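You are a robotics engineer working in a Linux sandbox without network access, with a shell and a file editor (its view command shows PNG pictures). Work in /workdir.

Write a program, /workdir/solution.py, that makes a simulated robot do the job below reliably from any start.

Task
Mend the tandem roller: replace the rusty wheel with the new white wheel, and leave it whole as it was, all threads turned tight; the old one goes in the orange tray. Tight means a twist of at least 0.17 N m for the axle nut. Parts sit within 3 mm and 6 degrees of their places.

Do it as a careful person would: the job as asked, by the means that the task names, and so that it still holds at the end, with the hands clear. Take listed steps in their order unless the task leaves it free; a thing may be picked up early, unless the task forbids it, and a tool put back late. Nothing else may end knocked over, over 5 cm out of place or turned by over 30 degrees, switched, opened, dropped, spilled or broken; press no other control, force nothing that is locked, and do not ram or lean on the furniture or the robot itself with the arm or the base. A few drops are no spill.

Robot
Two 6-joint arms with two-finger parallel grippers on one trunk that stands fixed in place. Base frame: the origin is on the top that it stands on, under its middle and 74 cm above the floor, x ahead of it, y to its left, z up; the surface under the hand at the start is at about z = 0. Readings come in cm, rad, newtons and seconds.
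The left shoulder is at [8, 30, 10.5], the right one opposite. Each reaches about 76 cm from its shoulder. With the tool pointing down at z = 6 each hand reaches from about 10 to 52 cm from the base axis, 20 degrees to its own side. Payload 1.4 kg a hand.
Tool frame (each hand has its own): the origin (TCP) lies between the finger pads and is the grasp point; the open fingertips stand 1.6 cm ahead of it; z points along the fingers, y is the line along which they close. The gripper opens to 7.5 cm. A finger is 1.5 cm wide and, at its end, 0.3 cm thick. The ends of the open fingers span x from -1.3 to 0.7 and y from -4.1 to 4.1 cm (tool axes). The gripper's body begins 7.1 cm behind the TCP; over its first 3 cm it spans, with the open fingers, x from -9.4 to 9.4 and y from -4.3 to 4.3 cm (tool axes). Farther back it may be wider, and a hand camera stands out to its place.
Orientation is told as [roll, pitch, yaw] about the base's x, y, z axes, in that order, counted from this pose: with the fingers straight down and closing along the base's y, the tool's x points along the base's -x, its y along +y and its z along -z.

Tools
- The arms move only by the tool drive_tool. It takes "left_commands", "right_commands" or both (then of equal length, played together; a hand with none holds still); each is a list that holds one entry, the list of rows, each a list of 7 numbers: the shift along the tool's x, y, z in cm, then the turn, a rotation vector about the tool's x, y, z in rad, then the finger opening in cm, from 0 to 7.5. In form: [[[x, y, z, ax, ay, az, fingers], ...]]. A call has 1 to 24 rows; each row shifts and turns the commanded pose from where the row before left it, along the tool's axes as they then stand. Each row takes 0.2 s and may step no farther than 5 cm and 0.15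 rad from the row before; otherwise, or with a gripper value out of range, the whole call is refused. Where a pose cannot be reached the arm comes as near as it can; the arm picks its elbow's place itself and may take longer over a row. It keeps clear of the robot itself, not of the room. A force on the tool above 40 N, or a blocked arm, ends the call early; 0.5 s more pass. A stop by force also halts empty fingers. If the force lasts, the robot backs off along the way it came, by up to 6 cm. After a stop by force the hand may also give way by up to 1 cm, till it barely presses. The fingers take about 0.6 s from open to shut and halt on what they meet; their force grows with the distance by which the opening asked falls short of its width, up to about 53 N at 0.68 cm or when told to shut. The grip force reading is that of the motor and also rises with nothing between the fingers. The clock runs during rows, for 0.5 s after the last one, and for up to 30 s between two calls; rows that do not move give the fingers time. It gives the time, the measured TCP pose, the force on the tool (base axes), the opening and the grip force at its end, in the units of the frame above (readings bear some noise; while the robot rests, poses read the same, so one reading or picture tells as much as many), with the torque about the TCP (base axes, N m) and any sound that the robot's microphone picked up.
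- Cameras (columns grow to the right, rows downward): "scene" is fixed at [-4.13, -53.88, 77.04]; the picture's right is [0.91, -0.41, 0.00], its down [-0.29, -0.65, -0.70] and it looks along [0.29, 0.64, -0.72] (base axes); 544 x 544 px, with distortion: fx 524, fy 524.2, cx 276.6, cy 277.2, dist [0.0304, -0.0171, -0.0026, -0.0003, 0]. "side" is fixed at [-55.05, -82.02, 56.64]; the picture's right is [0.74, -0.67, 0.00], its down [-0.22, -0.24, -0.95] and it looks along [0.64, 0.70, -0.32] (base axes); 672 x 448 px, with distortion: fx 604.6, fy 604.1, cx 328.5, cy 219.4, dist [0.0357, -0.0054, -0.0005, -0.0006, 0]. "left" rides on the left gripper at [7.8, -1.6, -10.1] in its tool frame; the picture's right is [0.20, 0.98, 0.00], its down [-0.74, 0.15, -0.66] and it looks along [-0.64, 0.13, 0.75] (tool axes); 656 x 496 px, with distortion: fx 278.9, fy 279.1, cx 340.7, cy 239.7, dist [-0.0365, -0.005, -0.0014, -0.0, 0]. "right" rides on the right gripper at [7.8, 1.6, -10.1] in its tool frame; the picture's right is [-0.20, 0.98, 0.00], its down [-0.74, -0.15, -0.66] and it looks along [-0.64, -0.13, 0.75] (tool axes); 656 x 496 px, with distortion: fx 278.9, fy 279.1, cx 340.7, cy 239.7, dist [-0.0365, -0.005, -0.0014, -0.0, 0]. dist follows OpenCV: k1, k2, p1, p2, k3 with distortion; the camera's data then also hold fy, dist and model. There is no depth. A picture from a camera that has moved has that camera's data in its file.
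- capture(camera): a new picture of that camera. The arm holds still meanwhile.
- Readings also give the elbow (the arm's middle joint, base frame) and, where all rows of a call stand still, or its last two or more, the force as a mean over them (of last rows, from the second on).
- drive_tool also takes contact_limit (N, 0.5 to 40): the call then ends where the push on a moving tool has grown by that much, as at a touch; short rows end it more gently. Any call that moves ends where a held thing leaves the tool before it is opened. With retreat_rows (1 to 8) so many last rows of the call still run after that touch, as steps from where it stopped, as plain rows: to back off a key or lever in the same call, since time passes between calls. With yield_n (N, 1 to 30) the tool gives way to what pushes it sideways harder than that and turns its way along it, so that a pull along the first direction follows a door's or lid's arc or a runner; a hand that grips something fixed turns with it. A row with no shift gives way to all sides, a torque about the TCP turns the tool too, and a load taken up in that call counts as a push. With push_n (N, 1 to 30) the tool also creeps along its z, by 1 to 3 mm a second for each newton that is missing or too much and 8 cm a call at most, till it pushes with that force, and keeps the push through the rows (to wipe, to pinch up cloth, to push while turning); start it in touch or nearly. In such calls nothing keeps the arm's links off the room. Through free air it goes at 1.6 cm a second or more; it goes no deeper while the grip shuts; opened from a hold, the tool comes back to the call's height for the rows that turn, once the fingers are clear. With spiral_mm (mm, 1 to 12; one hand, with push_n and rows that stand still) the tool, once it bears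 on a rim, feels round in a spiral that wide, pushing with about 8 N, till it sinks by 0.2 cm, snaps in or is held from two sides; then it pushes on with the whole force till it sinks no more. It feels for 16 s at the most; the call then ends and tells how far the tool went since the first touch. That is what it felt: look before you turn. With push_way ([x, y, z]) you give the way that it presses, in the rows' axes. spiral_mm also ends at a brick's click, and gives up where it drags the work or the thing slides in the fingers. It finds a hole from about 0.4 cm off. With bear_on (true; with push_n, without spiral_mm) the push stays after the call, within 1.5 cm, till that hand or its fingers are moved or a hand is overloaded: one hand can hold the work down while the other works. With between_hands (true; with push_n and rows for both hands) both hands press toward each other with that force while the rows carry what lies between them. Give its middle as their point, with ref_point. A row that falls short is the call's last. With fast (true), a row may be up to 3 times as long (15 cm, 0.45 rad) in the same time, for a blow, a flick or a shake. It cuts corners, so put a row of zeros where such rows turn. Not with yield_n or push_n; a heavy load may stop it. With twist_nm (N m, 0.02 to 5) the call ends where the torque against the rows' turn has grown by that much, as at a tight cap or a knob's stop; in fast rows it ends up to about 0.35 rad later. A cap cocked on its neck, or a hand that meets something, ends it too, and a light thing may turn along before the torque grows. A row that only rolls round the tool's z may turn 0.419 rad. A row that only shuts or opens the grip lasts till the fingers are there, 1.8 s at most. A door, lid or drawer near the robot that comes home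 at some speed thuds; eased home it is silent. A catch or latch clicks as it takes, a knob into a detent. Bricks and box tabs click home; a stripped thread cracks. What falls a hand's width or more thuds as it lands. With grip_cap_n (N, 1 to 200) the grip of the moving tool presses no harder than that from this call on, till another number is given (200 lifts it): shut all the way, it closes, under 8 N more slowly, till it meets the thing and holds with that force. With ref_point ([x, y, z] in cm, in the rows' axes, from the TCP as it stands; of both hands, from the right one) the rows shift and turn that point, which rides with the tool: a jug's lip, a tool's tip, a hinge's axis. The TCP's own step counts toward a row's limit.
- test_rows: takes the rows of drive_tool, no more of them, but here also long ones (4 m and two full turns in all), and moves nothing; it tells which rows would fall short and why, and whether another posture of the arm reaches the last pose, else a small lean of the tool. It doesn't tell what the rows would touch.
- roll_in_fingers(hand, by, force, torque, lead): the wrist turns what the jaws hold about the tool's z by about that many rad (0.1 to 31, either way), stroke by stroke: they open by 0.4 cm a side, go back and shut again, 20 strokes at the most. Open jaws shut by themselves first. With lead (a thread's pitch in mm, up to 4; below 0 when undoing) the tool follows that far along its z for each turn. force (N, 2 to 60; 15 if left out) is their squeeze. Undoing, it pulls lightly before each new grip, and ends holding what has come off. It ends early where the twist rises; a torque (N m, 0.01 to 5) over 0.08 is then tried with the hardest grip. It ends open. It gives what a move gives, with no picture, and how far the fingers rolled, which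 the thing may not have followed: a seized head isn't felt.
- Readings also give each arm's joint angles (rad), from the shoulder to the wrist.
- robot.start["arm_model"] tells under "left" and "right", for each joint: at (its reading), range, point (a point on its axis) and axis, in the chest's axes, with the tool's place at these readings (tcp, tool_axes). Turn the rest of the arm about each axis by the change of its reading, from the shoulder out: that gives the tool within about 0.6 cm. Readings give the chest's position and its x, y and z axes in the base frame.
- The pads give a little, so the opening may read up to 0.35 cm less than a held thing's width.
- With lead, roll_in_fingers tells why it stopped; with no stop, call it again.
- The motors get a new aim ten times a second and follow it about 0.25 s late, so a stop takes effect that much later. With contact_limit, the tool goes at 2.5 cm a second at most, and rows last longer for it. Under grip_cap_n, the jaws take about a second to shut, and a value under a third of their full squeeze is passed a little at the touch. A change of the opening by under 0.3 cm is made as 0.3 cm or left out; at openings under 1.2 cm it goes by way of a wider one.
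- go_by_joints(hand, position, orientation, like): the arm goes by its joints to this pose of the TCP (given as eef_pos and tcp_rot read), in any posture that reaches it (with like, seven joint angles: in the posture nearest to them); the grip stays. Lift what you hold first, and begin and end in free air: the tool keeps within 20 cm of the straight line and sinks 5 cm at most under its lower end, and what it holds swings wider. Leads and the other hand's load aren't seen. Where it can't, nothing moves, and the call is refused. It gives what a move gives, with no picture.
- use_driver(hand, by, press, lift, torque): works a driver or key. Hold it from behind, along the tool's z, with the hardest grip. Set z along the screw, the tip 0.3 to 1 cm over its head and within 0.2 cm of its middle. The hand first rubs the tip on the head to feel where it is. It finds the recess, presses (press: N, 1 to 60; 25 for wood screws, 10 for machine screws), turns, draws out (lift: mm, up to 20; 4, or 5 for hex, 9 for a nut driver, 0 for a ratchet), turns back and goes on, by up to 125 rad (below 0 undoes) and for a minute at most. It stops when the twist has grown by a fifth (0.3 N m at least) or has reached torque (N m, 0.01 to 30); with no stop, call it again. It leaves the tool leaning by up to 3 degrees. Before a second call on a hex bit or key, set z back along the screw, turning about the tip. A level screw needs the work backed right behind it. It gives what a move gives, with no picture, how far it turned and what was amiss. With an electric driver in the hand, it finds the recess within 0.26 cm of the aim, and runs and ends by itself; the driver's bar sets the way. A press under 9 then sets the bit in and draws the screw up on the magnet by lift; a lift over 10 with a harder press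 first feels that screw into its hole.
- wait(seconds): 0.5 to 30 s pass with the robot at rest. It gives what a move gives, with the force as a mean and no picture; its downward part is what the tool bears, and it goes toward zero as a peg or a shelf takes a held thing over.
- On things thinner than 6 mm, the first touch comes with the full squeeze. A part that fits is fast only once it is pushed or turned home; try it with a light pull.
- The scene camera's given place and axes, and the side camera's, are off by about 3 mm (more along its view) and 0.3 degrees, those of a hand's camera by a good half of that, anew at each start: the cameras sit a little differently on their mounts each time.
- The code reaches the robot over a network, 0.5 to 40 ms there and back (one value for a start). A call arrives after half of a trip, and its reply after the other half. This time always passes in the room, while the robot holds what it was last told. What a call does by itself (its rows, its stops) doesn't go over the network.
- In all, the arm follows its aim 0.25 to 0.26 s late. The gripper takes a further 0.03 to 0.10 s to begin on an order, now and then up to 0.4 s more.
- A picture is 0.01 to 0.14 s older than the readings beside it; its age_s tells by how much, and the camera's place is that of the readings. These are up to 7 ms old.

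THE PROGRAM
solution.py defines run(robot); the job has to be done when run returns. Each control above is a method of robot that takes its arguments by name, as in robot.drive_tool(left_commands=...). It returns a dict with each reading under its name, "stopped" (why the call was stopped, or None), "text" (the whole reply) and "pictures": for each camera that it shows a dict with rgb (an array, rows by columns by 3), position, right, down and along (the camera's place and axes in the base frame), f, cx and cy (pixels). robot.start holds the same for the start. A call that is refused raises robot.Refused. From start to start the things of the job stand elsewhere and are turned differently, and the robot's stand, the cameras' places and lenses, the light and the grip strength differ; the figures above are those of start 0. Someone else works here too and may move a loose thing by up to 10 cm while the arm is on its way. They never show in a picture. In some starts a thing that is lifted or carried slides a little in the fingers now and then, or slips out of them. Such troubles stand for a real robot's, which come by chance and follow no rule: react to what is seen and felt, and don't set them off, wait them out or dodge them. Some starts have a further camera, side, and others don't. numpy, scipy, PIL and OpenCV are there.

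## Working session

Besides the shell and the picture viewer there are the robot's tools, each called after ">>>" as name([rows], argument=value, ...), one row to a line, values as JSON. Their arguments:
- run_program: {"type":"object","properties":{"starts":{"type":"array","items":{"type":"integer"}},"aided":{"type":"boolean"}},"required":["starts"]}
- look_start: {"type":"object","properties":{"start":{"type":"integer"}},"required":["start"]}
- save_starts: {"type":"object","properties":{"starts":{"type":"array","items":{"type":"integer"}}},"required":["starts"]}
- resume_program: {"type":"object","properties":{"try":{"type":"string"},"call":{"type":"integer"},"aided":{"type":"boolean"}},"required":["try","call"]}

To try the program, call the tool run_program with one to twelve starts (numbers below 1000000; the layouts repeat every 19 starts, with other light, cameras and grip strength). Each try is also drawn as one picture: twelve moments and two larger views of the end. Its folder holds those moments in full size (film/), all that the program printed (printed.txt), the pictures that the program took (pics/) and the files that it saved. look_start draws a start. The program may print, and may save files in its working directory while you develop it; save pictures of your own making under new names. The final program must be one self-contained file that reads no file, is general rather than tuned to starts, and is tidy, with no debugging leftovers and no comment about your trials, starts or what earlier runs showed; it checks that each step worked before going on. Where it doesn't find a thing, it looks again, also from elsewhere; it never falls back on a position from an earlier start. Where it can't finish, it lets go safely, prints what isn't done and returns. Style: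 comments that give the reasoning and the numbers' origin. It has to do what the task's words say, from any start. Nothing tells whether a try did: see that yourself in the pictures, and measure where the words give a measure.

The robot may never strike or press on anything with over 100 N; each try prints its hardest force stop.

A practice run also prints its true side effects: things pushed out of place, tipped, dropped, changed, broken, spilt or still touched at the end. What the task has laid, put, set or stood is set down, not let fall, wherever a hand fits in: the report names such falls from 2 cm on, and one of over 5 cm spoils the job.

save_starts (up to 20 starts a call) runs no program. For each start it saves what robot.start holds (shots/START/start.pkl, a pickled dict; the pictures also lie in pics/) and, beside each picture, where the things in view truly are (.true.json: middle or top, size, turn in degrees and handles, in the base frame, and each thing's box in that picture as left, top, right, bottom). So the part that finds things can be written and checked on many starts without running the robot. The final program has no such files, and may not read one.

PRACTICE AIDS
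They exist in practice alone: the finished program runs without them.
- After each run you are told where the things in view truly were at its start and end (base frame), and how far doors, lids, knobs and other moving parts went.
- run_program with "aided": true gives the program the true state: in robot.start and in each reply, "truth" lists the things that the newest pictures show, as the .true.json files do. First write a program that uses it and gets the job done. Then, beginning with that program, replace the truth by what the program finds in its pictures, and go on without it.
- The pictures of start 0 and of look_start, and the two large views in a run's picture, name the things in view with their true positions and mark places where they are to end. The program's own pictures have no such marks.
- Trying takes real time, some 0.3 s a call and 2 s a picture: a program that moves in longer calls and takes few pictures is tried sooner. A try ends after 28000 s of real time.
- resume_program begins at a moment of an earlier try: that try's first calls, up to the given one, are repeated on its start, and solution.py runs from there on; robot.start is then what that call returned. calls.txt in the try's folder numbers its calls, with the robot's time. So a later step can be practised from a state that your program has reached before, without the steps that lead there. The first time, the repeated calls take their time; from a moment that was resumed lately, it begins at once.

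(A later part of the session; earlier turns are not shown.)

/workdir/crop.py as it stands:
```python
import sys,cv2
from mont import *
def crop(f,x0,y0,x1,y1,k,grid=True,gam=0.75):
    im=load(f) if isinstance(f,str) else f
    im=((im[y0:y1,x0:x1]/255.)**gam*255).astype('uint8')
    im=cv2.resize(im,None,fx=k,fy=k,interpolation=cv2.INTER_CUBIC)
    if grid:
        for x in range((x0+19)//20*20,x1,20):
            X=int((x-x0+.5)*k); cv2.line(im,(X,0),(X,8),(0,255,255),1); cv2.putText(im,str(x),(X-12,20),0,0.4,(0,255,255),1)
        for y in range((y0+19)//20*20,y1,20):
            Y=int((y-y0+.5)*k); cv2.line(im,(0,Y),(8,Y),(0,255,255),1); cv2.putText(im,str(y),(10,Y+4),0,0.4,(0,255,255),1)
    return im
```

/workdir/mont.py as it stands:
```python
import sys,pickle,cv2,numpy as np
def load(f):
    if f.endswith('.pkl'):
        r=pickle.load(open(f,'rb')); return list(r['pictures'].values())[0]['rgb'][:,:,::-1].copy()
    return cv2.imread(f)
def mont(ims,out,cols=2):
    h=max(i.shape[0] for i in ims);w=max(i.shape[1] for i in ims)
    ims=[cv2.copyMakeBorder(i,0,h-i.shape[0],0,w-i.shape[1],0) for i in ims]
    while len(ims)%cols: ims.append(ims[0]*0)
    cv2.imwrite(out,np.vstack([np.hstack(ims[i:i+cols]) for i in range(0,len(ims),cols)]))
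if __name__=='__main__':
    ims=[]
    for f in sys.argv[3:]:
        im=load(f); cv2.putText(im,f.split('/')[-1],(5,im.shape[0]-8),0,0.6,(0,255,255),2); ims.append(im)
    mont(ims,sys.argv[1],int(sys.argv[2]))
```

```bash
cd /workdir && cat src/p/4_arm.py; cat src/dev.py
```

```text
# ---------------------------------------------------------------------------------------- the arms

DOWN = np.diag([-1.0, 1.0, -1.0])  # the tool's axes at roll, pitch and yaw 0
TIPS = 1.6  # the fingertips ahead of the TCP
# Friction holds each joint still until its aim is this far off (rad); measured as the lag of slow moves.
STICK = np.array([6.0, 18.0, 17.0, 9.5, 9.0, 10.0]) / 1000
# Points on one finger, a wedge with a flat front and a sloping back; y counts from its inner face.
FINGER = np.array([(0.56, 0, 1.6), (0.56, 0.35, 1.6), (-0.6, 0, 1.6), (-0.6, 0.35, 1.6), (-1.2, 0.45, 0.9),
                   (-1.9, 0.5, 0.1), (-2.6, 0.6, -0.7), (-3.4, 0.8, -1.6), (-4.2, 1.0, -2.5), (0.56, 0.55, 0.3),
                   (0.56, 0.8, -1.3), (0.56, 2.5, -6.2), (0.56, 2.5, -8), (0.56, 0.3, -8), (-4.6, 0.2, -6),
                   (-4.6, 2.5, -6)])
BODY = grid(np.array([-9.4, 0, 9.4]), np.array([-4.3, 0, 4.3]), -7.1).reshape(-1, 3)


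def pointing_down(yaw, pitch=0.0):
    return turn(Z * yaw) @ turn(Y * pitch) @ DOWN


def fingers(width):
    return [(FINGER + Y * width / 2) * (1, side, 1) for side in (-1, 1)]


def finger_outline(width):
    """The dark fingers' edges as the hand's own camera sees them."""
    rows = []
    for side in (-1, 1):
        def at(x, y, z):
            return x, side * (width / 2 + y), z
        rows += [line(at(0.56, 0.342, 1.2), at(0.563, 0.713, -0.9), side * Y, LIGHTER, 0.2),
                 line(at(0.59, 0.985, -1.8), at(0.597, 2.232, -4.8), side * Y, LIGHTER, 0.25),
                 line(at(-0.86, -0.011, 1.2), at(-4.178, 0.168, -2.5), -side * Y, LIGHTER, 0.35),
                 line(at(0.56, 0.08, 1.474), at(0.56, 0.2, 1.474), Z, LIGHTER, 0.04)]
    return np.vstack(rows)


class Arm:
    """Moves a hand to true poses.

    q are the motors' angles and aim the angles that they are told; the rows sent are the steps between
    the tool poses of successive aims. The true pose is that of q plus each joint's offset.
    """

    def __init__(self, robot, side):
        self.robot, self.side = robot, side
        model, chest = robot.start["arm_model"][side], np.array(robot.start["chest position"])
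        self.used = [i for i, axis in enumerate(model["axis"]) if np.any(axis)]
        self.rest, self.limits, self.pivots, axes = (np.array(model[key])[self.used]
                                                     for key in ("at", "range", "point", "axis"))
        self.pivots, self.axes = self.pivots + chest, unit(axes)
        u, _, vt = np.linalg.svd(np.array(model["tool_axes"]).T)
        self.tool = Pose(np.array(model["tcp"]) + chest, u @ vt)
        self.offsets, self.shift, self.trim, self.fixes = np.zeros(6), np.zeros(3), np.zeros(6), []
        self.bracket = (10, -2 * np.sign(self.pivots[0][1]), -10)  # the camera's far end in the hand
        self.mount, self.table = None, None  # the camera's pose in the hand, and how it sees the table
        self.part, self.held = None, None  # what the hand holds, and its pose in the hand
        self.opening = self.told = 7.5
        self.goal, self.mishaps = None, []  # where it was last sent, and the like for moves that ended badly
        self.read(robot.start)
        self.aim = self.q
        self.lag = np.array([-STICK, STICK])  # how far short of its aim each joint rests after going down, up
        self.home = self.pose

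    # The model.

    def chain(self, q):
        """The tool's pose at these angles, its Jacobian, and where the joints are."""
        link, pivots, axes = Pose(), [], []
        for pivot, axis, angle in zip(self.pivots, self.axes, q - self.rest):
            pivots.append(link(pivot))
            axes.append(link.R @ axis)
            R = turn(axis * angle)
            link = link * Pose(pivot - R @ pivot, R)
        tool = link * self.tool
        return tool, np.vstack([np.cross(axes, tool.p - pivots).T, np.transpose(axes)]), pivots

    def solve(self, goal, q):
        for _ in range(25):
            tool, jacobian, _ = self.chain(q)
            gap = tool.gap(goal)
            if np.abs(gap).max() < 2e-4:
                return q
            step = np.linalg.lstsq(jacobian, gap, rcond=None)[0]
            q = q + step * min(1.0, 0.5 / np.abs(step).max())
        return None

    def bearing(self, point):
        return np.arctan2(*(point - self.pivots[0])[1::-1])

    def joints_for(self, goal):
        """The motors' angles, elbow up, that truly put the tool at goal, or None."""
        bearing = self.bearing(goal.p)
        seed = np.array([bearing * self.axes[0, 2], 0.5, 1.4, 1.25, 1.57,
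                         wrap(goal.yaw - bearing) * np.sign(self.axes[5, 2])])
        q = self.solve(goal.moved(-self.trim[:3], -self.trim[3:]), seed)
        return None if q is None else q - self.offsets

    def spare(self, q):
        return -1.0 if q is None else min((q - self.limits[:, 0]).min(), (self.limits[:, 1] - q).min())

    def room(self, goal):
        """How far the joint nearest to its end would be from it at goal; below 0 if out of reach.

        Fingers, wrist and camera must also keep off the arm's own foot and the trunk, by the distances at which
        the robot stops by itself, and off the other arm; there 30 cm count as one rad.
        """
        x, y, _ = goal([(0, 0, 0), (-4.4, 0, -13), self.bracket]).T
        foot = self.pivots[0]
        gaps = np.r_[np.hypot(x - foot[0], y - foot[1]) - (10, 12.5, 6), np.hypot(x, y) - (9, 10.5, 6),
                     x[0] - 5, 15 + y[0] * np.sign(foot[1])]
        return min(self.spare(self.joints_for(goal)), gaps.min() / 30)

    def posture(self, goal):
        """Like joints_for, but where the wrist cannot bend far enough the hand leans outward."""
        outward = turn(Z * self.bearing(goal.p)) @ -Y
        for least in (0.02, -0.05):  # the second round lets an arm that stands at a joint's end get away
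            for lean in np.arange(0, 0.7, 0.03):
                q = self.joints_for(goal.moved(spin=lean * outward))
                if self.spare(q) > least:
                    return q
        raise Trouble(f"the {self.side} hand cannot reach {goal.p.round()}")

    def read(self, reply):
        self.reply = reply
        self.read_pose = Pose(reply[self.side + "_eef_pos"],
                              Rotation.from_euler("xyz", reply[self.side + "_tcp_rot"]).as_matrix() @ DOWN)
        angles = np.array(reply[self.side + "_joint angles"])[self.used]
        q = self.solve(self.read_pose, angles)  # the pose is given with more digits than the angles
        self.q = angles if q is None else q
        self.width = reply[self.side + "_gripper_width"]
        self.torque = reply[self.side + "_wrist_torque"][2]

    @property
    def pose(self):
        return self.chain(self.q + self.offsets)[0].moved(self.trim[:3], self.trim[3:])

    def fix(self, true_pose):
        """Takes in a pose seen by the camera.

        The offsets (some 0.03 rad) and the roller's misplacement by the fixed camera (some 0.6 cm) are
        fitted to the last sightings; trim is the rest, mostly backlash, so that the newest holds exactly.
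        """
        self.fixes = self.fixes[-24:] + [(self.q, true_pose)]
        weight = 1 / np.array([0.12] * 3 + [0.005] * 3)
        prior = 1 / np.array([0.03] * 6 + [0.6, 0.6, 0.1])
        for _ in range(2):
            rows, gaps = [np.diag(prior)], [-prior * np.r_[self.offsets, self.shift]]
            for q, seen in self.fixes:
                tool, jacobian, _ = self.chain(q + self.offsets)
                rows.append(weight[:, None] * np.hstack([jacobian, np.eye(6, 3)]))
                gaps.append(weight * tool.moved(self.shift).gap(seen))
            step = np.linalg.lstsq(np.vstack(rows), np.concatenate(gaps), rcond=None)[0]
            self.offsets, self.shift = self.offsets + step[:6], self.shift + step[6:]
        self.trim = self.chain(self.q + self.offsets)[0].gap(true_pose)

    # Moving.

    def send(self, aims, free=True, **options):
        """Sets the fingers to self.opening, then plays the aims. Gives the reason of a stop, or None.

        Each free move tells the lag of the joints that slid, which changes with posture and load.
        """
        steps = [(np.clip(aim, self.limits[:, 0] + 0.01, self.limits[:, 1] - 0.01), self.opening) for aim in aims]
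        if self.opening > self.told < self.width - 0.15:  # no more push before letting go, or the hand jumps
            steps = [(self.q, self.told), (self.q, self.opening)] + steps
        elif self.opening != self.told or not steps:
            steps = [(self.aim, self.opening)] + steps
        rows, tool, before = [], self.chain(self.aim)[0], self.q
        for aim, opening in steps:
            step, tool = tool.inv * self.chain(aim)[0], self.chain(aim)[0]
            rows.append([round(float(value), 9) for value in (*step.p, *turn_vector(step.R), opening)])
        try:
            self.read(self.robot.drive_tool(**{self.side + "_commands": [rows]}, fast=True, **options))
        except self.robot.Refused as refusal:
            raise Trouble(f"a move of the {self.side} hand was refused: {refusal}") from None
        self.aim, self.told = steps[-1]
        stop, short = self.reply["stopped"], "out of reach" in self.reply["text"]
        if stop or short:
            self.anchor()
        elif free:
            for lag, way in zip(self.lag, (-1, 1)):
                share = (self.aim - self.q) / (way * STICK)
                slid = ((self.q - before) * way > 0.004) & (share > 0.3) & (share < 1.8)
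                lag += 0.4 * slid * (self.aim - self.q - lag)
        if short:
            raise Trouble(f"a move of the {self.side} hand fell short")
        return stop

    def anchor(self):
        """A stop of either hand leaves both aims unknown; a move by the joints to where the arm is sets its own."""
        position, orientation, like = (self.reply[self.side + key] for key in ("_eef_pos", "_tcp_rot", "_joint angles"))
        self.aim = self.q
        with suppress(self.robot.Refused):
            self.read(self.robot.go_by_joints(hand=self.side, position=position, orientation=orientation, like=like))

    def aims_along(self, poses):
        """Aims through the poses, each joint led by its friction in the way that it goes."""
        path = [self.q]
        for q in map(self.posture, poses):  # extra steps keep the rows short where the posture changes much
            path += list(np.linspace(path[-1], q, int(np.abs(q - path[-1]).max() / 0.33) + 2)[1:])
        aims, lead = [], np.clip(self.aim - self.q, *self.lag)
        for a, b in zip(path, path[1:]):
            lead = np.clip(lead + 6 * (b - a), *self.lag)
            aims.append(b + lead)
        return aims + aims[-1:]  # a last row at rest lets the arm catch up

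    def between(self, here, goal, step):
        """Poses on the straight line, turning the way round that the last joint allows."""
        change = self.posture(goal) - self.posture(here)
        swing = change[5] * np.sign(self.axes[5, 2]) + change[0] * self.axes[0, 2]
        lean = turn_vector(goal.R @ (turn(Z * swing) @ here.R).T)
        # 0.1 rad a row leaves room for the lead within the limit of 0.15.
        # A lean swings the fingers, which are 25 cm below the wrist.
        bend = np.linalg.norm(lean)
        n = int(max(np.linalg.norm(goal.p - here.p) / step, 25 * bend / step, (abs(swing) + bend) / 0.1)) + 1
        return [Pose(here.p + s * (goal.p - here.p), turn(s * lean) @ turn(s * swing * Z) @ here.R)
                for s in np.arange(1, n + 1) / n]

    def follow(self, poses, free=True):
        aims = self.aims_along(poses)
        for i in range(0, len(aims), 22):  # a call takes 24 rows, and the fingers may need two
            stop = self.send(aims[i:i + 22], free and i + 22 >= len(aims))
            if stop:
                raise Trouble(f"the {self.side} hand {stop}")

    def travel(self, goal, step=1.0, free=True):
        self.follow(self.between(self.pose, goal, step), free)

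    def settle(self, goal, point=(0, 0, TIPS), within=(0.07, 0.12, 0.015, 0.03), tries=10):
        """Nudges the joints until that point of the hand is within (sideways, height, lean, twist) of goal.

        A joint that breaks loose jumps by about a fifth of STICK, so each nudge moves as few as will do
        and leaves the others resting well inside their friction. Gives the miss in units of within.
        """
        allowed = np.array(within)[[0, 0, 1, 2, 2, 3]]
        boost = np.zeros(6)
        for attempt in range(tries + 1):
            here = self.pose
            gap = (here * Pose(point)).gap(goal * Pose(point)) / allowed
            miss = max(np.hypot(*gap[:2]), abs(gap[2]), np.hypot(*gap[3:5]), abs(gap[5]))
            if miss < 1 or attempt == tries or np.abs(gap * allowed / (1.5, 1.5, 1.5, 0.3, 0.3, 0.6)).max() > 1:
                return miss  # the last: too far off for a nudge
            jacobian = self.chain(self.q + self.offsets)[1]
            jacobian[:3] += np.cross(jacobian[3:].T, here.R @ point).T
            jacobian = jacobian / allowed[:, None]
            scatter = ((jacobian * STICK * 0.2) ** 2).sum(0) + 0.02
            choices = []
            for choice in range(1, 64):
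                some, move = (choice >> np.arange(6)) & 1 > 0, np.zeros(6)
                move[some] = np.linalg.lstsq(jacobian[:, some], gap, rcond=None)[0]
                choices.append((((jacobian @ move - gap) ** 2).sum() + scatter[some].sum(), move))
            move = min(choices, key=lambda pair: pair[0])[1]
            way, before = np.sign(move), self.q
            boost *= way * boost > 0
            resting = np.clip(self.aim - self.q, *(0.6 * self.lag))
            moving = move + 0.9 * np.where(way < 0, *self.lag) + boost
            if self.send([self.q + np.where(way == 0, resting, moving)]):
                return np.inf
            stuck = (self.q - before) * way < np.minimum(0.0015, 0.5 * np.abs(move))
            boost = np.where(stuck, boost + way * 0.12 * STICK, 0)

    def roll(self, start, centre, by, rise=0.0, pull=0.0, free=False, **options):
        """Swings the hand from the pose start round the upright through centre, rising as it goes.

        pull lifts the aim by so much more at the end. Gives the reason of a stop, or None.
        """
        n = int(abs(by) / 0.25) + 1  # a whole stroke then fits in one call
        poses = [Pose(centre + Z * s * rise, turn(Z * s * by)) * start.moved(-centre) for s in np.arange(1, n + 1) / n]
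        aims = self.aims_along(poses + [poses[-1].moved(Z * pull)] * 2 * bool(pull))
        for k in range(n - 1):  # the wrist's motors trail the others' by about a third of a row
            aims[k] = aims[k] + (aims[k + 1] - aims[k]) * (0, 0, 0, 0.3, 0.3, 0.3)
        return self.send(aims, free, **options)

    def grips(self, part):
        """The pads give by up to 0.35 cm, but by little on the thin tab."""
        return max(part.width - 0.4, part.width / 2) < self.width < part.width + 0.2

    def jaws(self, opening):
        self.opening = opening
        self.send([], free=False)

    # Looking.

    def links(self):
        """The arm as sets of points whose hulls hold it: links 7 cm thick, and the hand."""
        cube = np.vstack([grid(*[np.array([-3.5, 3.5])] * 2, z).reshape(-1, 3) for z in (-3.5, 3.5)])
        joints = self.chain(self.q + self.offsets)[2] + [self.pose(-9 * Z)]
        return [np.vstack([a + cube, b + cube]) for a, b in zip(joints, joints[1:])] + [
            self.pose(points) for points in (*fingers(self.width), np.vstack([BODY, BODY - 6 * Z]))]

    def capture(self):
        view = View(self.robot.capture(camera=self.side)["pictures"][self.side])
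        if self.mount is None:
            # The camera sits some millimetres off its given place; the fingers in its picture tell how.
            given = self.read_pose.inv * view.pose
            fit = Fit(view, lambda eye: finger_outline(self.width), lambda x: given.moved(x).inv,
                      [0.3] * 3, (10, 6, 4, 3, 2))
            self.mount = given.moved(fit.x) if fit.share > 0.5 else given
            self.cal = (fit.x, fit.share)  # DEV
        view.pose = self.pose * self.mount
        for finger in fingers(self.width):
            view.blank(self.mount.inv(finger))
        view.free[int(view.pixels(self.mount.inv((0, 0, -5.0)))[1]):] = 0  # the gripper's body
        view.table = view.table_colour() if self.table is None else self.table
        return view


"""Development wrapper: logs, saves pictures and the job's state. Not part of the solution."""
import sys, pickle, time, traceback, numpy as np
import sol
from sol import *
np.set_printoptions(linewidth=250, suppress=True, precision=2)
class Spy:
    def __init__(s, robot, n=0):
        s.r, s.start, s.Refused, s.n, s.t, s.truth = robot, robot.start, robot.Refused, n, robot.start.get('time_s', 0), None
    def __getattr__(s, k):
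        f = getattr(s.r, k)
        def g(**kw):
            r = f(**kw); s.n += 1; s.last = r; s.t = r.get('time_s', s.t); s.truth = r.get('truth', s.truth)
            if k in ('drive_tool', 'go_by_joints'):
                arms = G['job'].arms if 'job' in G else []
                pickle.dump(dict(n=s.n, k=k, kw=kw, r={a: b for a, b in r.items() if a not in ('pictures', 'truth')}, aim={a.side: a.aim.copy() for a in arms}, part={a.side: a.part and a.part.name for a in arms}), G.setdefault('calls', None) or G.__setitem__('calls', open('calls.pkl', 'wb')) or G['calls']); G['calls'].flush()
            if k == 'drive_tool':
                extra = [l[:110] for l in r['text'].split('\n') if not l.startswith(('time_s', 'left_', 'right_', 'chest', 'stops so far')) and 'joints allow' not in l]
                if extra: log('!!', extra)
            return r
        return g
G = {}
def log(*a):
    s = G['spy']; print(f'[{s.n} {s.t:.0f}s]', *a, file=G['f'], flush=True)
def rel(p):
    return G['job'].roller.pose.inv(p) if G['job'].roller.pose is not None else p
def true_near(name, p):
    """truth of the nearest thing of that name, in the true roller frame"""
    s = G['spy']
    if not s.truth or 'O' not in G: return ''
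    key = {'new white wheel': 'white wheel'}.get(name, name)
    c = [(np.array([*t['centre'][:2], t['foot_top_z'][0]]) - G['O'] - (0.7 * (key == 'side plate'), 0, 0), t['tilt'], t['yaw']) for t in s.truth if t['name'] == key and 'centre' in t]
    if not c: return 'true: unseen'
    b = min(c, key=lambda c: np.linalg.norm(c[0] - p)); return f'true {b[0]} tilt {b[1]} yaw {b[2]}'
def freeze(job):
    keep = [(o, o.robot) for o in [job] + job.arms]
    for o, _ in keep: o.robot = None
    last, job.last = getattr(job, 'last', None), None
    b = pickle.dumps(job)
    for o, r in keep: o.robot = r
    job.last = last
    return b
def patch():
    def wrap_(cls, name, after=None, before=None):
        f = getattr(cls, name)
        def g(self, *a, **k):
            if before: before(self, *a, **k)
            r = f(self, *a, **k)
            if after: after(self, r, *a, **k)
            return r
        setattr(cls, name, g)
    def keep(job, v, tag):
        s = G['spy']; pic = list(s.last['pictures'].values())[0]
        pickle.dump(dict(pictures={tag: pic}, side=tag, cam=(v.pose.p, v.pose.R), table=v.table, free=np.packbits(v.free), job=freeze(job), truth=s.truth, O=G.get('O')), open(f'v{s.n:04d}_{tag}.pkl', 'wb'))
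    def b_look(job, arm): G['before'] = arm.pose
    def a_look(job, v, arm):
        g = G['before'].gap(arm.pose)
        log('look', arm.side, v.fit.count, round(v.fit.share, 2), 'corr' if v.gauged else 'NOFIX', g[:3], np.degrees(g[3:]).round(1), 'at', rel(arm.pose.p), 'yaw', round(np.degrees(arm.pose.yaw)), 'tilt', round(np.degrees(arm.pose.tilt), 1), 'w', arm.width)
        keep(job, v, arm.side)
    wrap_(Job, 'look', a_look, b_look)
    wrap_(Job, 'overview', lambda job, v, camera='scene': (log('overview', camera), keep(job, v, camera)))
    def fit_log(tag, job, thing, extra=''):
        f = job.last; p = rel(f.pose.p)
        log('  ', tag, thing.name, f.count, round(f.share, 2), p, 'tilt', round(np.degrees(np.arccos(f.pose.R[2, 2])), 1), 'yaw', round(np.degrees(f.pose.yaw), 1), extra, true_near(thing.name, p))
    wrap_(Job, 'recognise', lambda job, r, v, thing, guess, *a, **k: (r and setattr(job, 'last', r), job.last and fit_log(('seen' if r else 'NOT') + str(len(guess)), job, thing, round(likeness(v, thing, job.last.pose), 2))))
    wrap_(Job, 'nut_height', lambda job, r, arm, nut: fit_log('height' if r else 'NOT', job, nut))
    wrap_(Job, 'measure', lambda job, r, arm, *a, **k: fit_log('held', job, arm.part, f'{arm.held.p} x {job.last.x}'))
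    wrap_(Job, 'tighten', lambda job, r, arm, nut: log('tighten', r, np.array(job.torques)))
    wrap_(Job, 'free_spot', lambda job, r, part, u: log('spot', part.name, rel(r.p)))
    wrap_(Job, 'go', before=lambda job, arm, goal, *a, **k: log('go', arm.side, rel(goal.p), round(np.degrees(goal.yaw)), 'tilt', round(np.degrees(goal.tilt))))
    def b_settle(arm, *a, **k): G['n0'] = G['spy'].n
    wrap_(Arm, 'settle', lambda arm, r, *a, **k: G['spy'].n > G['n0'] and log('   settle', round(r, 2), 'calls', G['spy'].n - G['n0']), b_settle)
    def state(arm): return rel(arm.pose.p), 'yaw', round(np.degrees(arm.pose.yaw)), 'tilt', round(np.degrees(arm.pose.tilt), 1), 'w', arm.width, 'g', arm.reply[arm.side + '_grasp_force'], 'F', arm.reply[arm.side + '_wrist_force'], 'T', arm.torque
    wrap_(Arm, 'roll', lambda arm, r, start, c, by, *a, **k: abs(by) > .1 and log('   roll', round(np.degrees(by)), *state(arm), true_near('axle nut', rel(c))))
    wrap_(Arm, 'travel', lambda arm, r, goal, *a, **k: log('   travel', rel(goal.p), '->', *state(arm)))
    wrap_(Arm, 'jaws', lambda arm, r, o: log('   jaws', o, *state(arm)))
    def b_rec(job, arm): log('RECOVER', arm.side, arm.part and arm.part.name)
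    wrap_(Job, 'recover', before=b_rec)
    def pr(*a):
        log('PRINT', *a); G['np'] = G.get('np', 0) + 1
        if G['np'] < (1 if 'limit' in G else 5) or a[0] in ('done', 'FAILED'): print(' '.join(map(str, a))[:120])
        if G['np'] > G.get('limit', 8) and a[0].startswith('Trouble'): raise RuntimeError('too many troubles')
    sol.print = pr
def chaos(p, names):
    """simulated slips in carrying"""
    rng = np.random.default_rng(int(abs(G['spy'].start['left_eef_pos'][0] * 100 + G['spy'].start['right_eef_pos'][2] * 1e4))); f = Arm.follow; G['limit'] = 30; count = {}
    def follow(arm, poses, free=True):
        if arm.part and poses[0].apart(poses[-1]) > 3 and any(n in arm.part.name for n in names) and rng.random() < p and count.get((arm.part, G.get('step')), 0) < 2 and sys._getframe(3).f_code.co_name != 'recover':
            count[arm.part, G.get('step')] = count.get((arm.part, G.get('step')), 0) + 1
            f(arm, poses[:rng.integers(1, len(poses))], free); o = arm.opening
            log('DROP', arm.part.name, rel((arm.pose * arm.held).p))
            arm.robot.drive_tool(**{arm.side + '_commands': [[[0.] * 6 + [min(7.5, arm.part.width + 0.8)]]]}); arm.told = arm.part.width + 0.8
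            arm.robot.wait(seconds=1); arm.jaws(o)
            raise Trouble('DROPPED')
        f(arm, poses, free)
    Arm.follow = follow
def run(robot, resume=None, only=None, call=None, drops=None):
    t0 = time.time(); G['f'] = open('log.txt', 'w')
    spy = G['spy'] = Spy(robot); first = 0
    patch()
    if drops: chaos(*drops)
    if resume:
        d = pickle.load(open('/workdir/runs/' + resume, 'rb')); job = pickle.loads(d['job']); first, spy.n = d['step'], d['n']
        if d.get('O') is not None: G['O'] = d['O']
        for o in [job] + job.arms: o.robot = spy
    else:
        job = Job(spy)
        if 'truth' in robot.start:
            G['O'] = np.array([[*t['centre'][:2], 0] for t in robot.start['truth'] if t['name'] == 'side plate'][0]) - (0.7, 0, 0)
    G['job'] = job
    pickle.dump({a: b for a, b in robot.start.items() if a not in ('pictures', 'truth')}, open('start.pkl', 'wb'))
    if callable(only): return only(job)
    steps = job.steps()
    try:
        for i in range(first, len(steps)):
            if only and i not in only: continue
            pickle.dump(dict(job=freeze(job), step=i, n=spy.n, O=G.get('O')), open(f'state{i}.pkl', 'wb'))
            G['step'] = i; log('=== STEP', i, steps[i][0], f'real {time.time() - t0:.0f}s')
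            job.persist(*steps[i][1:])
        job.park(); sol.print('done')
    except Exception as e:
        log(traceback.format_exc()); sol.print('FAILED', steps[i][0], repr(e))
    log('cal', [getattr(a, 'cal', None) for a in job.arms], f'real {time.time() - t0:.0f}s')
def probe(job, nut, way, tag):
    """torque (beyond the open hand's friction) against the nut's true turn"""
    arm, low, high = job.stroke_range(nut); job.straddle(arm, nut, (low + high) / 2)
    arm.roll(job.nut_grip(nut, arm.pose.yaw), nut.pose.p, way * 0.2, free=True); friction = arm.torque
    start = job.squared(arm, nut); arm.jaws(nut.width - 1); rows = []
    def yaw():
        G['spy'].capture(camera=arm.side)
        c = [t for t in G['spy'].truth if t['name'] == 'axle nut' and abs(t['centre'][1] - G['O'][1] - rel(nut.pose.p)[1]) < 1]
        return c[0]['yaw'] if c else np.nan
    y0 = yaw()
    for step in range(22):
        arm.roll(Pose(nut.pose.p, turn(way * Z * 0.015 * step)) * start.moved(-nut.pose.p), nut.pose.p, way * 0.015)
        rows.append((round(-way * (arm.torque - friction), 2), round((yaw() - y0 + 180) % 360 - 180)))
        if abs(rows[-1][1]) > (7 if way > 0 else 3): break
    log('PROBE', tag, 'way', way, 'friction', friction, rows)
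    arm.jaws(nut.width + nut.play); job.rise(arm, job.safe_height(arm, arm.pose))
def probed(job):
    steps = job.steps()
    for i, step in enumerate(steps):
        G['step'] = i; log('=== STEP', i, step[0])
        if i == 2: probe(job, job.nuts[1], 1, 'delivered'); probe(job, job.nuts[0], -1, 'delivered')
        job.persist(*step[1:])
    probe(job, job.nuts[1], 1, 'mine'); probe(job, job.nuts[0], -1, 'mine'); job.park(); sol.print('done')
```

```bash
cd /workdir && cat tmp/cover.py; cat tmp/sum.sh; cat dv.py; ls runs/038_start315 | tail -20; tail -40 runs/038_start315/log.txt | cut -c1-220
```

```text
import sys; sys.path.insert(0,'/workdir')
from dv import *
import sol,glob,itertools
Roller.base.top=1.2
v=getv(sys.argv[1]); j=v.job; part=j.nuts[1]
for a in j.arms: a.mishaps=[]; a.part=None
O=j.roller.pose; print(O.p)
def feas(p,zs,pitches,play,offs):
    part.play=play
    for z in zs:
      for pitch in pitches:
        for yaw in HEADINGS:
          for o in offs:
            tool=Pose(p+Z*z,pointing_down(yaw,pitch))*Pose(-TIPS*Z+X*o)
            if any(j.merit(a,part,tool)>0 for a in j.arms): return True
    return False
sets=[((.3,),(0,),1.4,(0,)),((.3,),(.25,-.25),1.4,(0,)),((.3,.6),(0,.25,-.25),.8,(0,)),((.3,.6),(0,.25,-.25),.8,(.35,-.35))]
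for x in np.arange(-6.1,-2,.5):
    s=''
    for y in np.arange(-9,9.1,.75):
        p=O((x,y,0)); part.pose=level(p); g=j.ground(p,0,[part]); p=p+Z*g
        if (j.ground(p+circ((0,0,0),1.15,16),0,[part])>g+.4).any() : s+='#'; continue
        s+=next((c for c,k in zip('.123',sets) if feas(p,*k)),'X')
    print(f'{x:5.1f}',s)
#!/bin/sh
# one line per step: calls/time, plus troubles and tighten results
for d in "$@"; do echo "## $d: $(grep -E '=== STEP' $d/log.txt | awk '{printf "%s:%s%s ", $5,$1,$2}')"; grep -E "PRINT|tighten (True|False)|!!" $d/log.txt | grep -v "torque grew" | cut -c1-190 | head -${N:-8}; done
import pickle,sys,glob
sys.path.insert(0,'/workdir/src')
from sol import *
from crop import crop
from mont import mont,load
np.set_printoptions(linewidth=200,suppress=True,precision=2)
def getv(f):
    r=pickle.load(open(f,'rb')); v=View(r['pictures'][r['side']]); v.r=r
    if 'cam' in r:
        v.pose=Pose(*r['cam']); v.table=r['table']; v.job=pickle.loads(r['job']); v.O=v.job.roller.pose
        v.free=np.unpackbits(r['free'])[:v.free.size].reshape(v.free.shape)
        v.arm={a.side:a for a in v.job.arms}.get(r['side'])
    else:
        v.mount=Pose(*r['mount']); v.tool=Pose(*r['pose']); v.pose=v.tool*v.mount; v.O=Pose(*r['O'])
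    return v
def ray(v,u,w):
    p=np.array([[[u,w]]],float)
    K=np.array([[v.f[0],0,v.c[0]],[0,v.f[1],v.c[1]],[0,0,1]])
    x=cv2.undistortPoints(p,K,v.dist)[0,0]
    return v.pose.R@np.r_[x,1]
def onz(v,u,w,z):
    d=ray(v,u,w); return v.pose.p+d*(z-v.pose.p[2])/d[2]
def bgr(v): return np.ascontiguousarray(v.r['pictures'][v.r['side']]['rgb'][:,:,::-1])
def overlay(v,curves,box,k,gam=0.75):
    x0,y0,x1,y1=box
    im=crop(bgr(v),x0,y0,x1,y1,k,gam=gam)
    for c in curves:
        for u,w in v.project(c): cv2.circle(im,(int((u-x0+.5)*k),int((w-y0+.5)*k)),1,(0,0,255),-1)
    return im
def showfit(v,fit,size=420,pad=12):
    goal,miss,found,rows,normal=fit.dbg; uv=goal+miss[:,None]*normal
    x0,y0=np.maximum(uv.min(0)-pad,0).astype(int); x1,y1=np.minimum(uv.max(0)+pad,v.free.shape[::-1]).astype(int)
    k=size/max(x1-x0,y1-y0); im=crop(bgr(v),x0,y0,x1,y1,k,grid=False)
    for p,m,f in zip(uv,miss,found):
        cv2.circle(im,tuple(((p-(x0,y0)+.5)*k).astype(int)),2,(0,255,0) if f and abs(m)<.7 else (0,0,255),-1)
    cv2.putText(im,f'{fit.count} {fit.share:.2f}',(3,15),0,.5,(0,255,255),1)
    return im
def circ(c,r,n=40):
    a=np.arange(n)*2*np.pi/n; return np.array(c)+r*np.c_[np.cos(a),np.sin(a),0*a]
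v0042_left.pkl
v0061_left.pkl
v0075_left.pkl
v0084_left.pkl
v0091_left.pkl
v0096_left.pkl
v0097_scene.pkl
v0098_left.pkl
v0105_left.pkl
v0107_left.pkl
v0110_left.pkl
v0112_left.pkl
v0122_left.pkl
v0124_left.pkl
v0128_left.pkl
v0130_left.pkl
v0134_left.pkl
v0136_left.pkl
v0140_left.pkl
v0142_left.pkl
[124 195s]    seen1 axle nut 52 0.93 [-2.96  1.75  2.42] tilt 178.7 yaw 180.0 1.0 
[124 195s]    seen5 axle nut 39 0.7 [-2.97  1.76  0.77] tilt 0.3 yaw 180.0 1.0 
[124 195s] PRINT Trouble: the fingers do not fit round the axle nut as it lies.
[124 195s] RECOVER left None
[126 197s]    jaws 7.5 [-5.48  3.68  9.05] yaw -36 tilt 0.3 w 7.5 g 0.1 F [-0.3, -0.2, 0.3] T 0.03
[126 197s] go left [-5.51  3.59  9.  ] -36 tilt 0
[128 198s] look left 94 0.93 corr [ 0.02  0.03 -0.  ] [0.1 0.  0. ] at [-5.54  3.66  8.93] yaw -36 tilt 0.3 w 7.5
[128 198s]    seen1 axle nut 53 0.95 [-3.02  1.76  2.51] tilt 178.9 yaw 180.0 1.0 
[128 198s]    seen5 axle nut 39 0.7 [-3.05  1.76  0.9 ] tilt 0.0 yaw 180.0 1.0 
[128 198s] go left [-5.5   3.57  9.  ] -36 tilt 0
[130 199s] look left 96 0.93 corr [-0.06  0.02 -0.02] [-0.   0.2  0. ] at [-5.5   3.53  9.01] yaw -36 tilt 0.2 w 7.5
[130 199s]    seen1 axle nut 53 0.95 [-3.    1.76  2.46] tilt 178.6 yaw -179.9 1.0 
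[130 199s]    seen5 axle nut 40 0.71 [-2.98  1.76  0.8 ] tilt 0.1 yaw 180.0 1.0 
[130 199s] PRINT Trouble: the fingers do not fit round the axle nut as it lies.
[130 199s] RECOVER left None
[132 201s]    jaws 7.5 [-5.47  3.57  9.01] yaw -36 tilt 0.2 w 7.5 g 0.0 F [0.4, -0.1, -0.5] T 0.01
[132 201s] go left [-5.51  3.58  9.  ] -36 tilt 0
[134 202s] look left 95 0.93 corr [-0.03 -0.04 -0.01] [-0.1  0.1 -0. ] at [-5.55  3.51  8.99] yaw -36 tilt 0.2 w 7.5
[134 202s]    seen1 axle nut 50 0.89 [-2.98  1.74  2.44] tilt 178.4 yaw -179.9 1.0 
[134 202s]    seen5 axle nut 41 0.73 [-2.97  1.74  0.77] tilt 0.1 yaw -179.9 1.0 
[134 202s]    seen125 axle nut 54 0.96 [-2.9   1.68  2.27] tilt 177.6 yaw -0.1 1.0 
[134 202s] go left [-5.52  3.57  9.  ] -36 tilt 0
[136 205s] look left 94 0.92 corr [-0.01 -0.02  0.03] [-0.   0.   0.1] at [-5.56  3.57  8.96] yaw -37 tilt 0.2 w 7.5
[136 205s]    seen1 axle nut 53 0.95 [-2.98  1.74  2.43] tilt 178.3 yaw -180.0 1.0 
[136 205s]    seen5 axle nut 38 0.68 [-2.97  1.75  0.77] tilt 0.2 yaw -179.9 1.0 
[136 205s] PRINT Trouble: the fingers do not fit round the axle nut as it lies.
[136 205s] RECOVER left None
[138 206s]    jaws 7.5 [-5.59  3.57  8.95] yaw -36 tilt 0.4 w 7.5 g 0.1 F [-0.6, 1.0, 0.4] T 0.0
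[138 206s] go left [-5.52  3.58  9.  ] -36 tilt 0
[140 207s] look left 95 0.93 corr [0.01 0.02 0.  ] [ 0.   0.  -0.1] at [-5.55  3.55  8.96] yaw -37 tilt 0.2 w 7.5
[140 207s]    seen1 axle nut 49 0.88 [-2.97  1.75  2.44] tilt 178.5 yaw 180.0 1.0 
[140 207s]    seen5 axle nut 37 0.66 [-2.95  1.74  0.75] tilt 0.2 yaw -180.0 1.0 
[140 207s]    seen125 axle nut 53 0.95 [-2.88  1.7   2.28] tilt 179.1 yaw -0.0 1.0 
[140 207s] go left [-5.51  3.58  9.  ] -36 tilt 0
[142 210s] look left 96 0.93 corr [-0.03 -0.06  0.01] [ 0.   0.  -0.2] at [-5.51  3.52  8.96] yaw -37 tilt 0.2 w 7.5
[142 210s]    seen1 axle nut 53 0.95 [-3.    1.74  2.48] tilt 178.4 yaw -180.0 1.0 
[142 210s]    seen5 axle nut 40 0.71 [-2.98  1.74  0.8 ] tilt 0.1 yaw 180.0 1.0 
[142 210s] PRINT Trouble: the fingers do not fit round the axle nut as it lies.
[142 210s] RECOVER left None
[144 212s]    jaws 7.5 [-5.52  3.51  8.95] yaw -37 tilt 0.3 w 7.5 g 0.0 F [-0.1, -0.4, -0.3] T -0.04
```

```bash
cd /workdir && cat src/p/2_vision.py
```

```text
# ------------------------------------------------------------------------------------------ seeing

STEP = 0.25  # cell of the plan view: about one pixel of the fixed cameras
TABLE = grid(np.arange(0, 58, STEP), np.arange(-44, 48, STEP))  # what either hand can reach

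# How the colour changes across an edge, going outward, as weights of red, green and blue.
LIGHTER = np.ones(3) / 3
BLUER = np.array([-0.5, 0.0, 0.5])
GREYER = np.array([-0.4, 0.0, 0.6])  # zero on the tan table, lit or shaded; below zero on brass and orange
REDDER = np.array([1.0, 0.0, 0.0])  # both rust and white stand out from black in red
ANYHOW = np.zeros(3)  # shiny steel may be lighter or darker than what is next to it


class View:
    """A picture with its camera. free marks the pixels that show the room, not the hand itself."""

    def __init__(self, picture):
        self.rgb = cv2.GaussianBlur(picture["rgb"].astype(np.float32), (0, 0), 0.6)  # against grain
        u, _, vt = np.linalg.svd(np.array([picture[k] for k in ("right", "down", "along")]).T)
        self.pose = Pose(picture["position"], u @ vt)
        self.f = np.array([picture["f"], picture.get("fy", picture["f"])])
        self.c = np.array([picture["cx"], picture["cy"]]) - 0.5  # OpenCV counts from a pixel's middle
        self.dist = np.array(picture.get("dist", np.zeros(5)), float)
        self.whole = np.pad(np.ones(np.array(self.rgb.shape[:2]) - 6, np.uint8), 3)
        self.free = self.whole.copy()
        self.table = None  # the bare table's colour in this camera

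    def pixels(self, points):
        """Pixels of points in the camera's frame. The clips keep the lens polynomial from folding back."""
        depth = np.maximum(points[..., 2], 1e-3)
        x, y = np.clip(points[..., 0] / depth, -2, 2), np.clip(points[..., 1] / depth, -2, 2)
        k1, k2, p1, p2, k3 = self.dist[:5]
        r = x * x + y * y
        s = np.minimum(r, 3.0)
        g = 1 + s * (k1 + s * (k2 + s * k3))
        return self.c + self.f * np.stack([x * g + 2 * p1 * x * y + p2 * (r + 2 * x * x),
                                           y * g + 2 * p2 * x * y + p1 * (r + 2 * y * y)], -1)

    def project(self, points):
        return self.pixels(self.pose.inv(points))

    @staticmethod
    def sample(image, uv):
        flat = uv.reshape(len(uv), -1, 2).astype(np.float32)
        out = cv2.remap(image, flat, None, cv2.INTER_LINEAR, borderMode=cv2.BORDER_CONSTANT)
        return out.reshape(uv.shape[:-1] + image.shape[2:])

    def sees(self, uv):
        return self.sample(self.free, uv) > 0

    def blank(self, points, rim=7):
        """Leaves out the pixels covered by the hull of points in the camera's frame."""
        hull = cv2.convexHull(self.pixels(points).round().astype(np.int32))
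        cv2.fillConvexPoly(self.free, hull, 0)
        cv2.polylines(self.free, [hull], True, 0, rim)

    def table_colour(self):
        """The usual colour of what looks tan on the table; casts make its blue 0.6 to 0.85 of its red."""
        uv = self.project(TABLE[::2, ::2])
        rgb = self.sample(self.rgb, uv)[self.sees(uv)]
        tan = rgb[(rgb[:, 2] > 0.55 * rgb[:, 0]) & (rgb[:, 2] < 0.87 * rgb[:, 0]) & (rgb[:, 0] > 60)]
        return np.median(tan if len(tan) else self.rgb.reshape(-1, 3), 0)

    def colours(self, points):
        """What is seen at points, as a mask for each colour, and which points are seen at all.

        Colours are log ratios to the table's, which cancels the light and the camera's cast. Each limit
        lies about midway between the table and the stuff: white and steel are 0.2 bluer, the base 0.9
        darker, the clamps 1.0 bluer, brass and orange 0.4 to 1.0 less blue, orange and rust 0.35 less green.
        """
        uv = self.project(points)
        ratio = np.log((self.sample(self.rgb, uv) + 3) / (self.table + 3))
        light, blue, green = ratio.mean(-1), ratio[..., 2] - ratio[..., 0], ratio[..., 1] - ratio[..., 0]
        return {"dark": (light < -0.5) & (blue > 0.0),
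                "grey": (light > -0.55) & (blue > 0.09) & (blue < 0.55),  # steel, or white in the shade
                "white": (light > -0.15) & (blue > 0.08) & (blue < 0.55),
                "blue": blue > 0.55,
                "brass": (blue < -0.22) & (green > 0.33 * blue),
                "orange": (blue < -0.55) & (green < -0.27),
                "rust": (blue > -0.7) & (green < -0.17) & (light < -0.25),
                "table": (np.abs(blue + 0.02) < 0.13) & (np.abs(green) < 0.1) & (light > -0.9)}, self.sees(uv)


def sightings(view, thing, height):
    """Where the thing may stand on a surface of that height: poses, the likeliest first.

    The picture is redrawn from above. The thing's marks (a colour that is, or is not, in a band along some
    walls) are matched at each place and heading, and their shares multiplied, which asks for all of them.
    A thing that has been lost may lie anyhow, so then a patch of its colour will do.
    """
    masks, seen = view.colours(TABLE + Z * (height + thing.face))
    marks = [(thing.colour, *thing.marks[0][1:])] if thing.lost else thing.marks
    around = ("table", True) if height == 0 and not thing.lost else (marks[0][0], False)
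    marks = marks + [(*around, thing.solids[:1], 0.8, 0.8 + thing.yard)]
    matches = [np.where(seen, masks[colour] == wanted, 0.45).astype(np.float32)  # what is hidden is in doubt
               for colour, wanted, *_ in marks]
    cells = int((thing.extent + thing.yard + 1) / STEP)
    reach = np.arange(-cells, cells + 1) * STEP
    best, heading = np.zeros(seen.shape), np.zeros(seen.shape)
    for yaw in [0.0] if thing.round else np.arange(-np.pi / 2, np.pi / 2, np.pi / 36):
        local, score = level((0, 0, 0), yaw).inv(grid(reach, reach)), 1.0
        for match, (_, _, solids, near, far) in zip(matches, marks):
            distance = np.min([solid.distance(local) for solid in solids], 0)
            band = ((distance > near) & (distance < far)).astype(np.float32)
            score = score * cv2.filter2D(match, -1, band / band.sum())
        heading, best = np.where(score > best, yaw, heading), np.maximum(score, best)
    poses = []
    while best.max() > thing.least and len(poses) < 5:
        cell = np.unravel_index(best.argmax(), best.shape)
        poses.append(level(TABLE[cell] + Z * height, heading[cell]))
        poses[-1].score = best.max()  # DEV
        best[np.linalg.norm(TABLE - TABLE[cell], axis=-1) < thing.extent + 1] = 0
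    return poses


def likeness(view, thing, pose):
    """How much of what is seen of the thing's face has its colour, if it lies at pose."""
    _, _, solids, near, far = thing.marks[0]
    reach = np.arange(-thing.extent, thing.extent, STEP)
    squarely = unit(pose.inv(view.pose.p))[2]  # seen from the side, its middle plane stands in for its face
    points = grid(reach, reach, thing.middle[2] + squarely * (thing.face - thing.middle[2]))
    distance = solids[0].distance(points)
    masks, seen = view.colours(pose(points))
    seen &= (distance > near) & (distance < far)
    return (masks[thing.colour] & seen).sum() / max(seen.sum(), 10)


def edges(points, tangents, outwards, change):
    """Edge samples as rows of 12: place, tangent, outward way, change of colour."""
    return np.hstack([np.broadcast_to(a, np.shape(points)) for a in (points, tangents, outwards, change)])


def line(a, b, outward, change, step=0.4):
    a, b = np.array(a, float), np.array(b, float)
    n = max(1, round(np.linalg.norm(b - a) / step))
    return edges(a + np.outer((np.arange(n) + 0.5) / n, b - a), unit(b - a), outward, change)


def circle(centre, radius, change, count):
    angles = np.arange(count) * 2 * np.pi / count
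    out = np.c_[np.cos(angles), np.sin(angles), 0 * angles]
    return edges(np.array(centre) + radius * out, np.cross(Z, out), out, change)


def box_outline(low, high, eye, change, step=0.4, corner=0.2):
    """A box's silhouette: the foot of the walls that face the eye, the top of the others."""
    rows = []
    for axis in (0, 1):
        for side, wall in ((-1, low[axis]), (1, high[axis])):
            a, b = np.array(low) + corner, np.array(high) - corner
            a[axis] = b[axis] = wall
            a[2] = b[2] = low[2] if (eye[axis] - wall) * side > 0 else high[2]
            rows.append(line(a, b, side * np.eye(3)[axis], change, step))
    return np.vstack(rows)


def facing(rows, eye):
    return ((eye - rows[:, :3]) * rows[:, 6:9]).sum(1) > 0


def broadside(rows, eye):
    """The rows that do not run along their line of sight, where a picture shows no length."""
    return rows[np.abs((rows[:, 3:6] * unit(eye - rows[:, :3])).sum(1)) < 0.8]


def cylinder_outline(radius, low, high, eye, change, count):
    """An upright cylinder's silhouette: part of each rim, and the two flanks."""
    rows = []
    for z, way in ((low, -1), (high, 1)):
        rim = circle((0, 0, z), radius, change, count)
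        rows.append(rim[facing(rim, eye) != ((eye[2] - z) * way > 0)] + np.eye(12)[8] * way)
        out = turn(Z * way * np.arccos(radius / max(np.hypot(*eye[:2]), radius))) @ unit(eye * (1, 1, 0))
        rows.append(line(radius * out + low * Z, radius * out + high * Z, out, change, 0.2))
    return broadside(np.vstack(rows), eye)


def off_cylinder(rows, eye, radius, low, high):
    """The rows that are seen neither through nor against the cylinder."""
    points = rows[:, None, :3] + np.linspace(-2, 2, 40)[:, None] * unit(eye - rows[:, :3])[:, None]
    x, y, z = np.moveaxis(points, -1, 0)
    return rows[~((np.hypot(x, y) < radius) & (z > low) & (z < high)).any(1)]


def unhidden(rows, eye, boxes):
    """The rows whose line of sight passes through none of the boxes."""
    points, keep = rows[:, :3], np.ones(len(rows), bool)
    way = eye - points + 1e-9
    for low, high in boxes:
        a, b = (np.array(low) - points) / way, (np.array(high) - points) / way
        enter, leave = np.minimum(a, b).max(1), np.maximum(a, b).min(1)
        keep &= (enter > leave) | (leave < 0)
    return rows[keep]


def lay(view, rows, pose):
    """Pixels and outward normals of edge samples; pose is the thing's in the camera's frame."""
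    uv, ahead, outside = (view.pixels(pose(rows[:, :3] + 0.01 * d)) for d in (0, rows[:, 3:6], rows[:, 6:9]))
    normal = unit(ahead - uv)[:, ::-1] * (1, -1)
    return uv, normal * np.where(((outside - uv) * normal).sum(1) < 0, -1, 1)[:, None]


def seek(view, uv, normal, change, reach):
    """Looks up to reach pixels along each normal for the steepest fitting edge, near ones preferred."""
    steps = np.arange(-reach - 1, reach + 1.1, 0.5)
    across = np.array([-1.2, 0, 1.2])[:, None] * (normal[:, ::-1] * (1, -1))[:, None, None]
    probes = uv[:, None, None] + steps[:, None, None] * normal[:, None, None] + across
    profile = view.sample(view.rgb, probes).mean(2)
    rise = profile[:, 2:] - profile[:, :-2]
    slope = np.where(change.any(1)[:, None], (rise * change[:, None]).sum(2), np.abs(rise).mean(2))
    slope[~view.sees(probes[:, 1:-1, 1])] = 0
    a, b, c, steps = slope[:, :-2], slope[:, 1:-1], slope[:, 2:], steps[2:-2]
    merit = np.where((b >= a) & (b >= c), b, 0) / (1 + (steps / reach) ** 2)
    i, k = np.arange(len(uv)), merit.argmax(1)
    a, b, c = a[i, k], b[i, k], c[i, k]
    offset = steps[k] + 0.25 * (a - c) / np.minimum(a - 2 * b + c, -1e-6)  # a parabola's peak
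    return offset, (merit[i, k] > 0) & (b > 2.0)  # 2 grey levels a pixel is above the grain


class Fit:
    """Lays an outline onto a picture's edges, coarse to fine, by robust least squares.

    place(x) gives the thing's pose in the camera's frame, spread how far each x may be from 0. The result
    is x, with the count and share of the outline's visible samples that lie on an edge; evidence is that count
    less the count of the others.
    """

    def __init__(self, view, outline, place, spread, reaches, start=None):
        prior = np.array(spread, float) ** -2
        x = np.zeros(len(prior)) if start is None else np.array(start, float)
        for reach in reaches:
            rows = outline(place(x).inv.p)
            uv, normal = lay(view, rows, place(x))
            seen = view.sees(uv) if len(rows) else np.zeros(0, bool)
            self.count, self.share, self.evidence = 0, 0.0, 0
            if seen.sum() < 6:
                break
            rows, uv, normal = rows[seen], uv[seen], normal[seen]
            offset, found = seek(view, uv, normal, rows[:, 9:], reach)
            goal = uv + offset[:, None] * normal

            def miss(values):
                return ((view.pixels(place(values)(rows[:, :3])) - goal) * normal).sum(1)

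            slope = np.stack([miss(x + 1e-4 * d) - miss(x) for d in np.eye(len(x))], 1) / 1e-4
            for scale in reach * np.array([0.5, 0.3, 0.2, 0.2]):
                r = miss(x)
                weight = found / (1 + (r / scale) ** 2) ** 2 / (2 * scale) ** 2
                x = x - np.linalg.solve(slope.T @ (weight[:, None] * slope) + np.diag(prior),
                                        slope.T @ (weight * r) + prior * x)
            # The outlines are true to about 0.05 cm, which counts in close pictures.
            good = found & (np.abs(miss(x)) < max(0.7, 0.055 * view.f[0] / np.linalg.norm(place(x).p)))
            self.count, self.share, self.evidence = good.sum(), good.mean(), good.sum() - (~good).sum()
            self.dbg = (goal, miss(x), found, rows, normal)  # DEV
        self.x = x


def best_of(fits):
    return max(filter(None, fits), key=lambda fit: fit.evidence, default=None)


def fit_thing(view, thing, guess, spread, axes=np.eye(3), reaches=(10, 6, 4, 3, 2, 2)):
    """Fits the thing near the guess; spread holds three shifts and three spins in the given axes."""
    def pose(x):
        return guess.moved(axes @ x[:3], axes @ x[3:])

    camera = view.pose.inv
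    fit = Fit(view, thing.outline, lambda x: camera * pose(x), spread, reaches)
    fit.pose = pose(fit.x)
    return fit


def tumbles(view, thing, guess):
    """Poses in which the thing, leaning, on edge or on its head, would cover the pixels that it does at guess."""
    middle = guess(thing.middle)
    sight = (view.pose.p - middle) / (view.pose.p - middle)[2]
    return [Pose(middle + sight * rise, turn(turn(Z * heading) @ X * tilt) @ guess.R) * Pose(-thing.middle)
            for tilt, rise in thing.tumbles for heading in np.arange(12 if tilt < 3 else 1) * np.pi / 6]


def fit_camera(view, roller, lost):
    """The camera's true pose from the roller's outline. A lost camera may be 6 degrees and 2 cm off."""
    def place(x):
        return view.pose.moved(x[:3], x[3:]).inv * roller.pose

    starts = [np.zeros(6)]
    if lost:
        # 45 pixels are 9 degrees. Try shifts and rolls of the whole outline, and start from the best.
        rows = roller.outline(place(starts[0]).inv.p)
        soft = cv2.GaussianBlur(view.rgb, (0, 0), 2.0)
        shifts = grid(*[np.arange(-45, 46, 3.0)] * 2)[..., :2].reshape(-1, 2)
        ranked = []
        for roll in np.radians([-6, -3, 0, 3, 6]):
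            uv, normal = lay(view, rows, place(np.r_[0, 0, 0, view.pose.R[:, 2] * roll]))
            at = uv[:, None] + shifts
            step = view.sample(soft, at + 3 * normal[:, None]) - view.sample(soft, at - 3 * normal[:, None])
            score = (np.clip((step * rows[:, None, 9:]).sum(2), -20, 20) * view.sees(at)).sum(0)
            du, dv = shifts[score.argmax()] / view.f
            ranked.append((score.max(), np.r_[0, 0, 0, view.pose.R @ (dv, -du, roll)]))
        starts += [x for _, x in sorted(ranked, key=lambda pair: -pair[0])[:3]]
    spread = [1.5] * 3 + [0.08] * 3 if lost else [0.25] * 3 + [0.012] * 3
    fit = max((Fit(view, roller.outline, place, spread, (12, 8, 5, 3, 2, 2), x) for x in starts),
              key=lambda fit: fit.count)
    fit.pose = view.pose.moved(fit.x[:3], fit.x[3:])
    return fit
```

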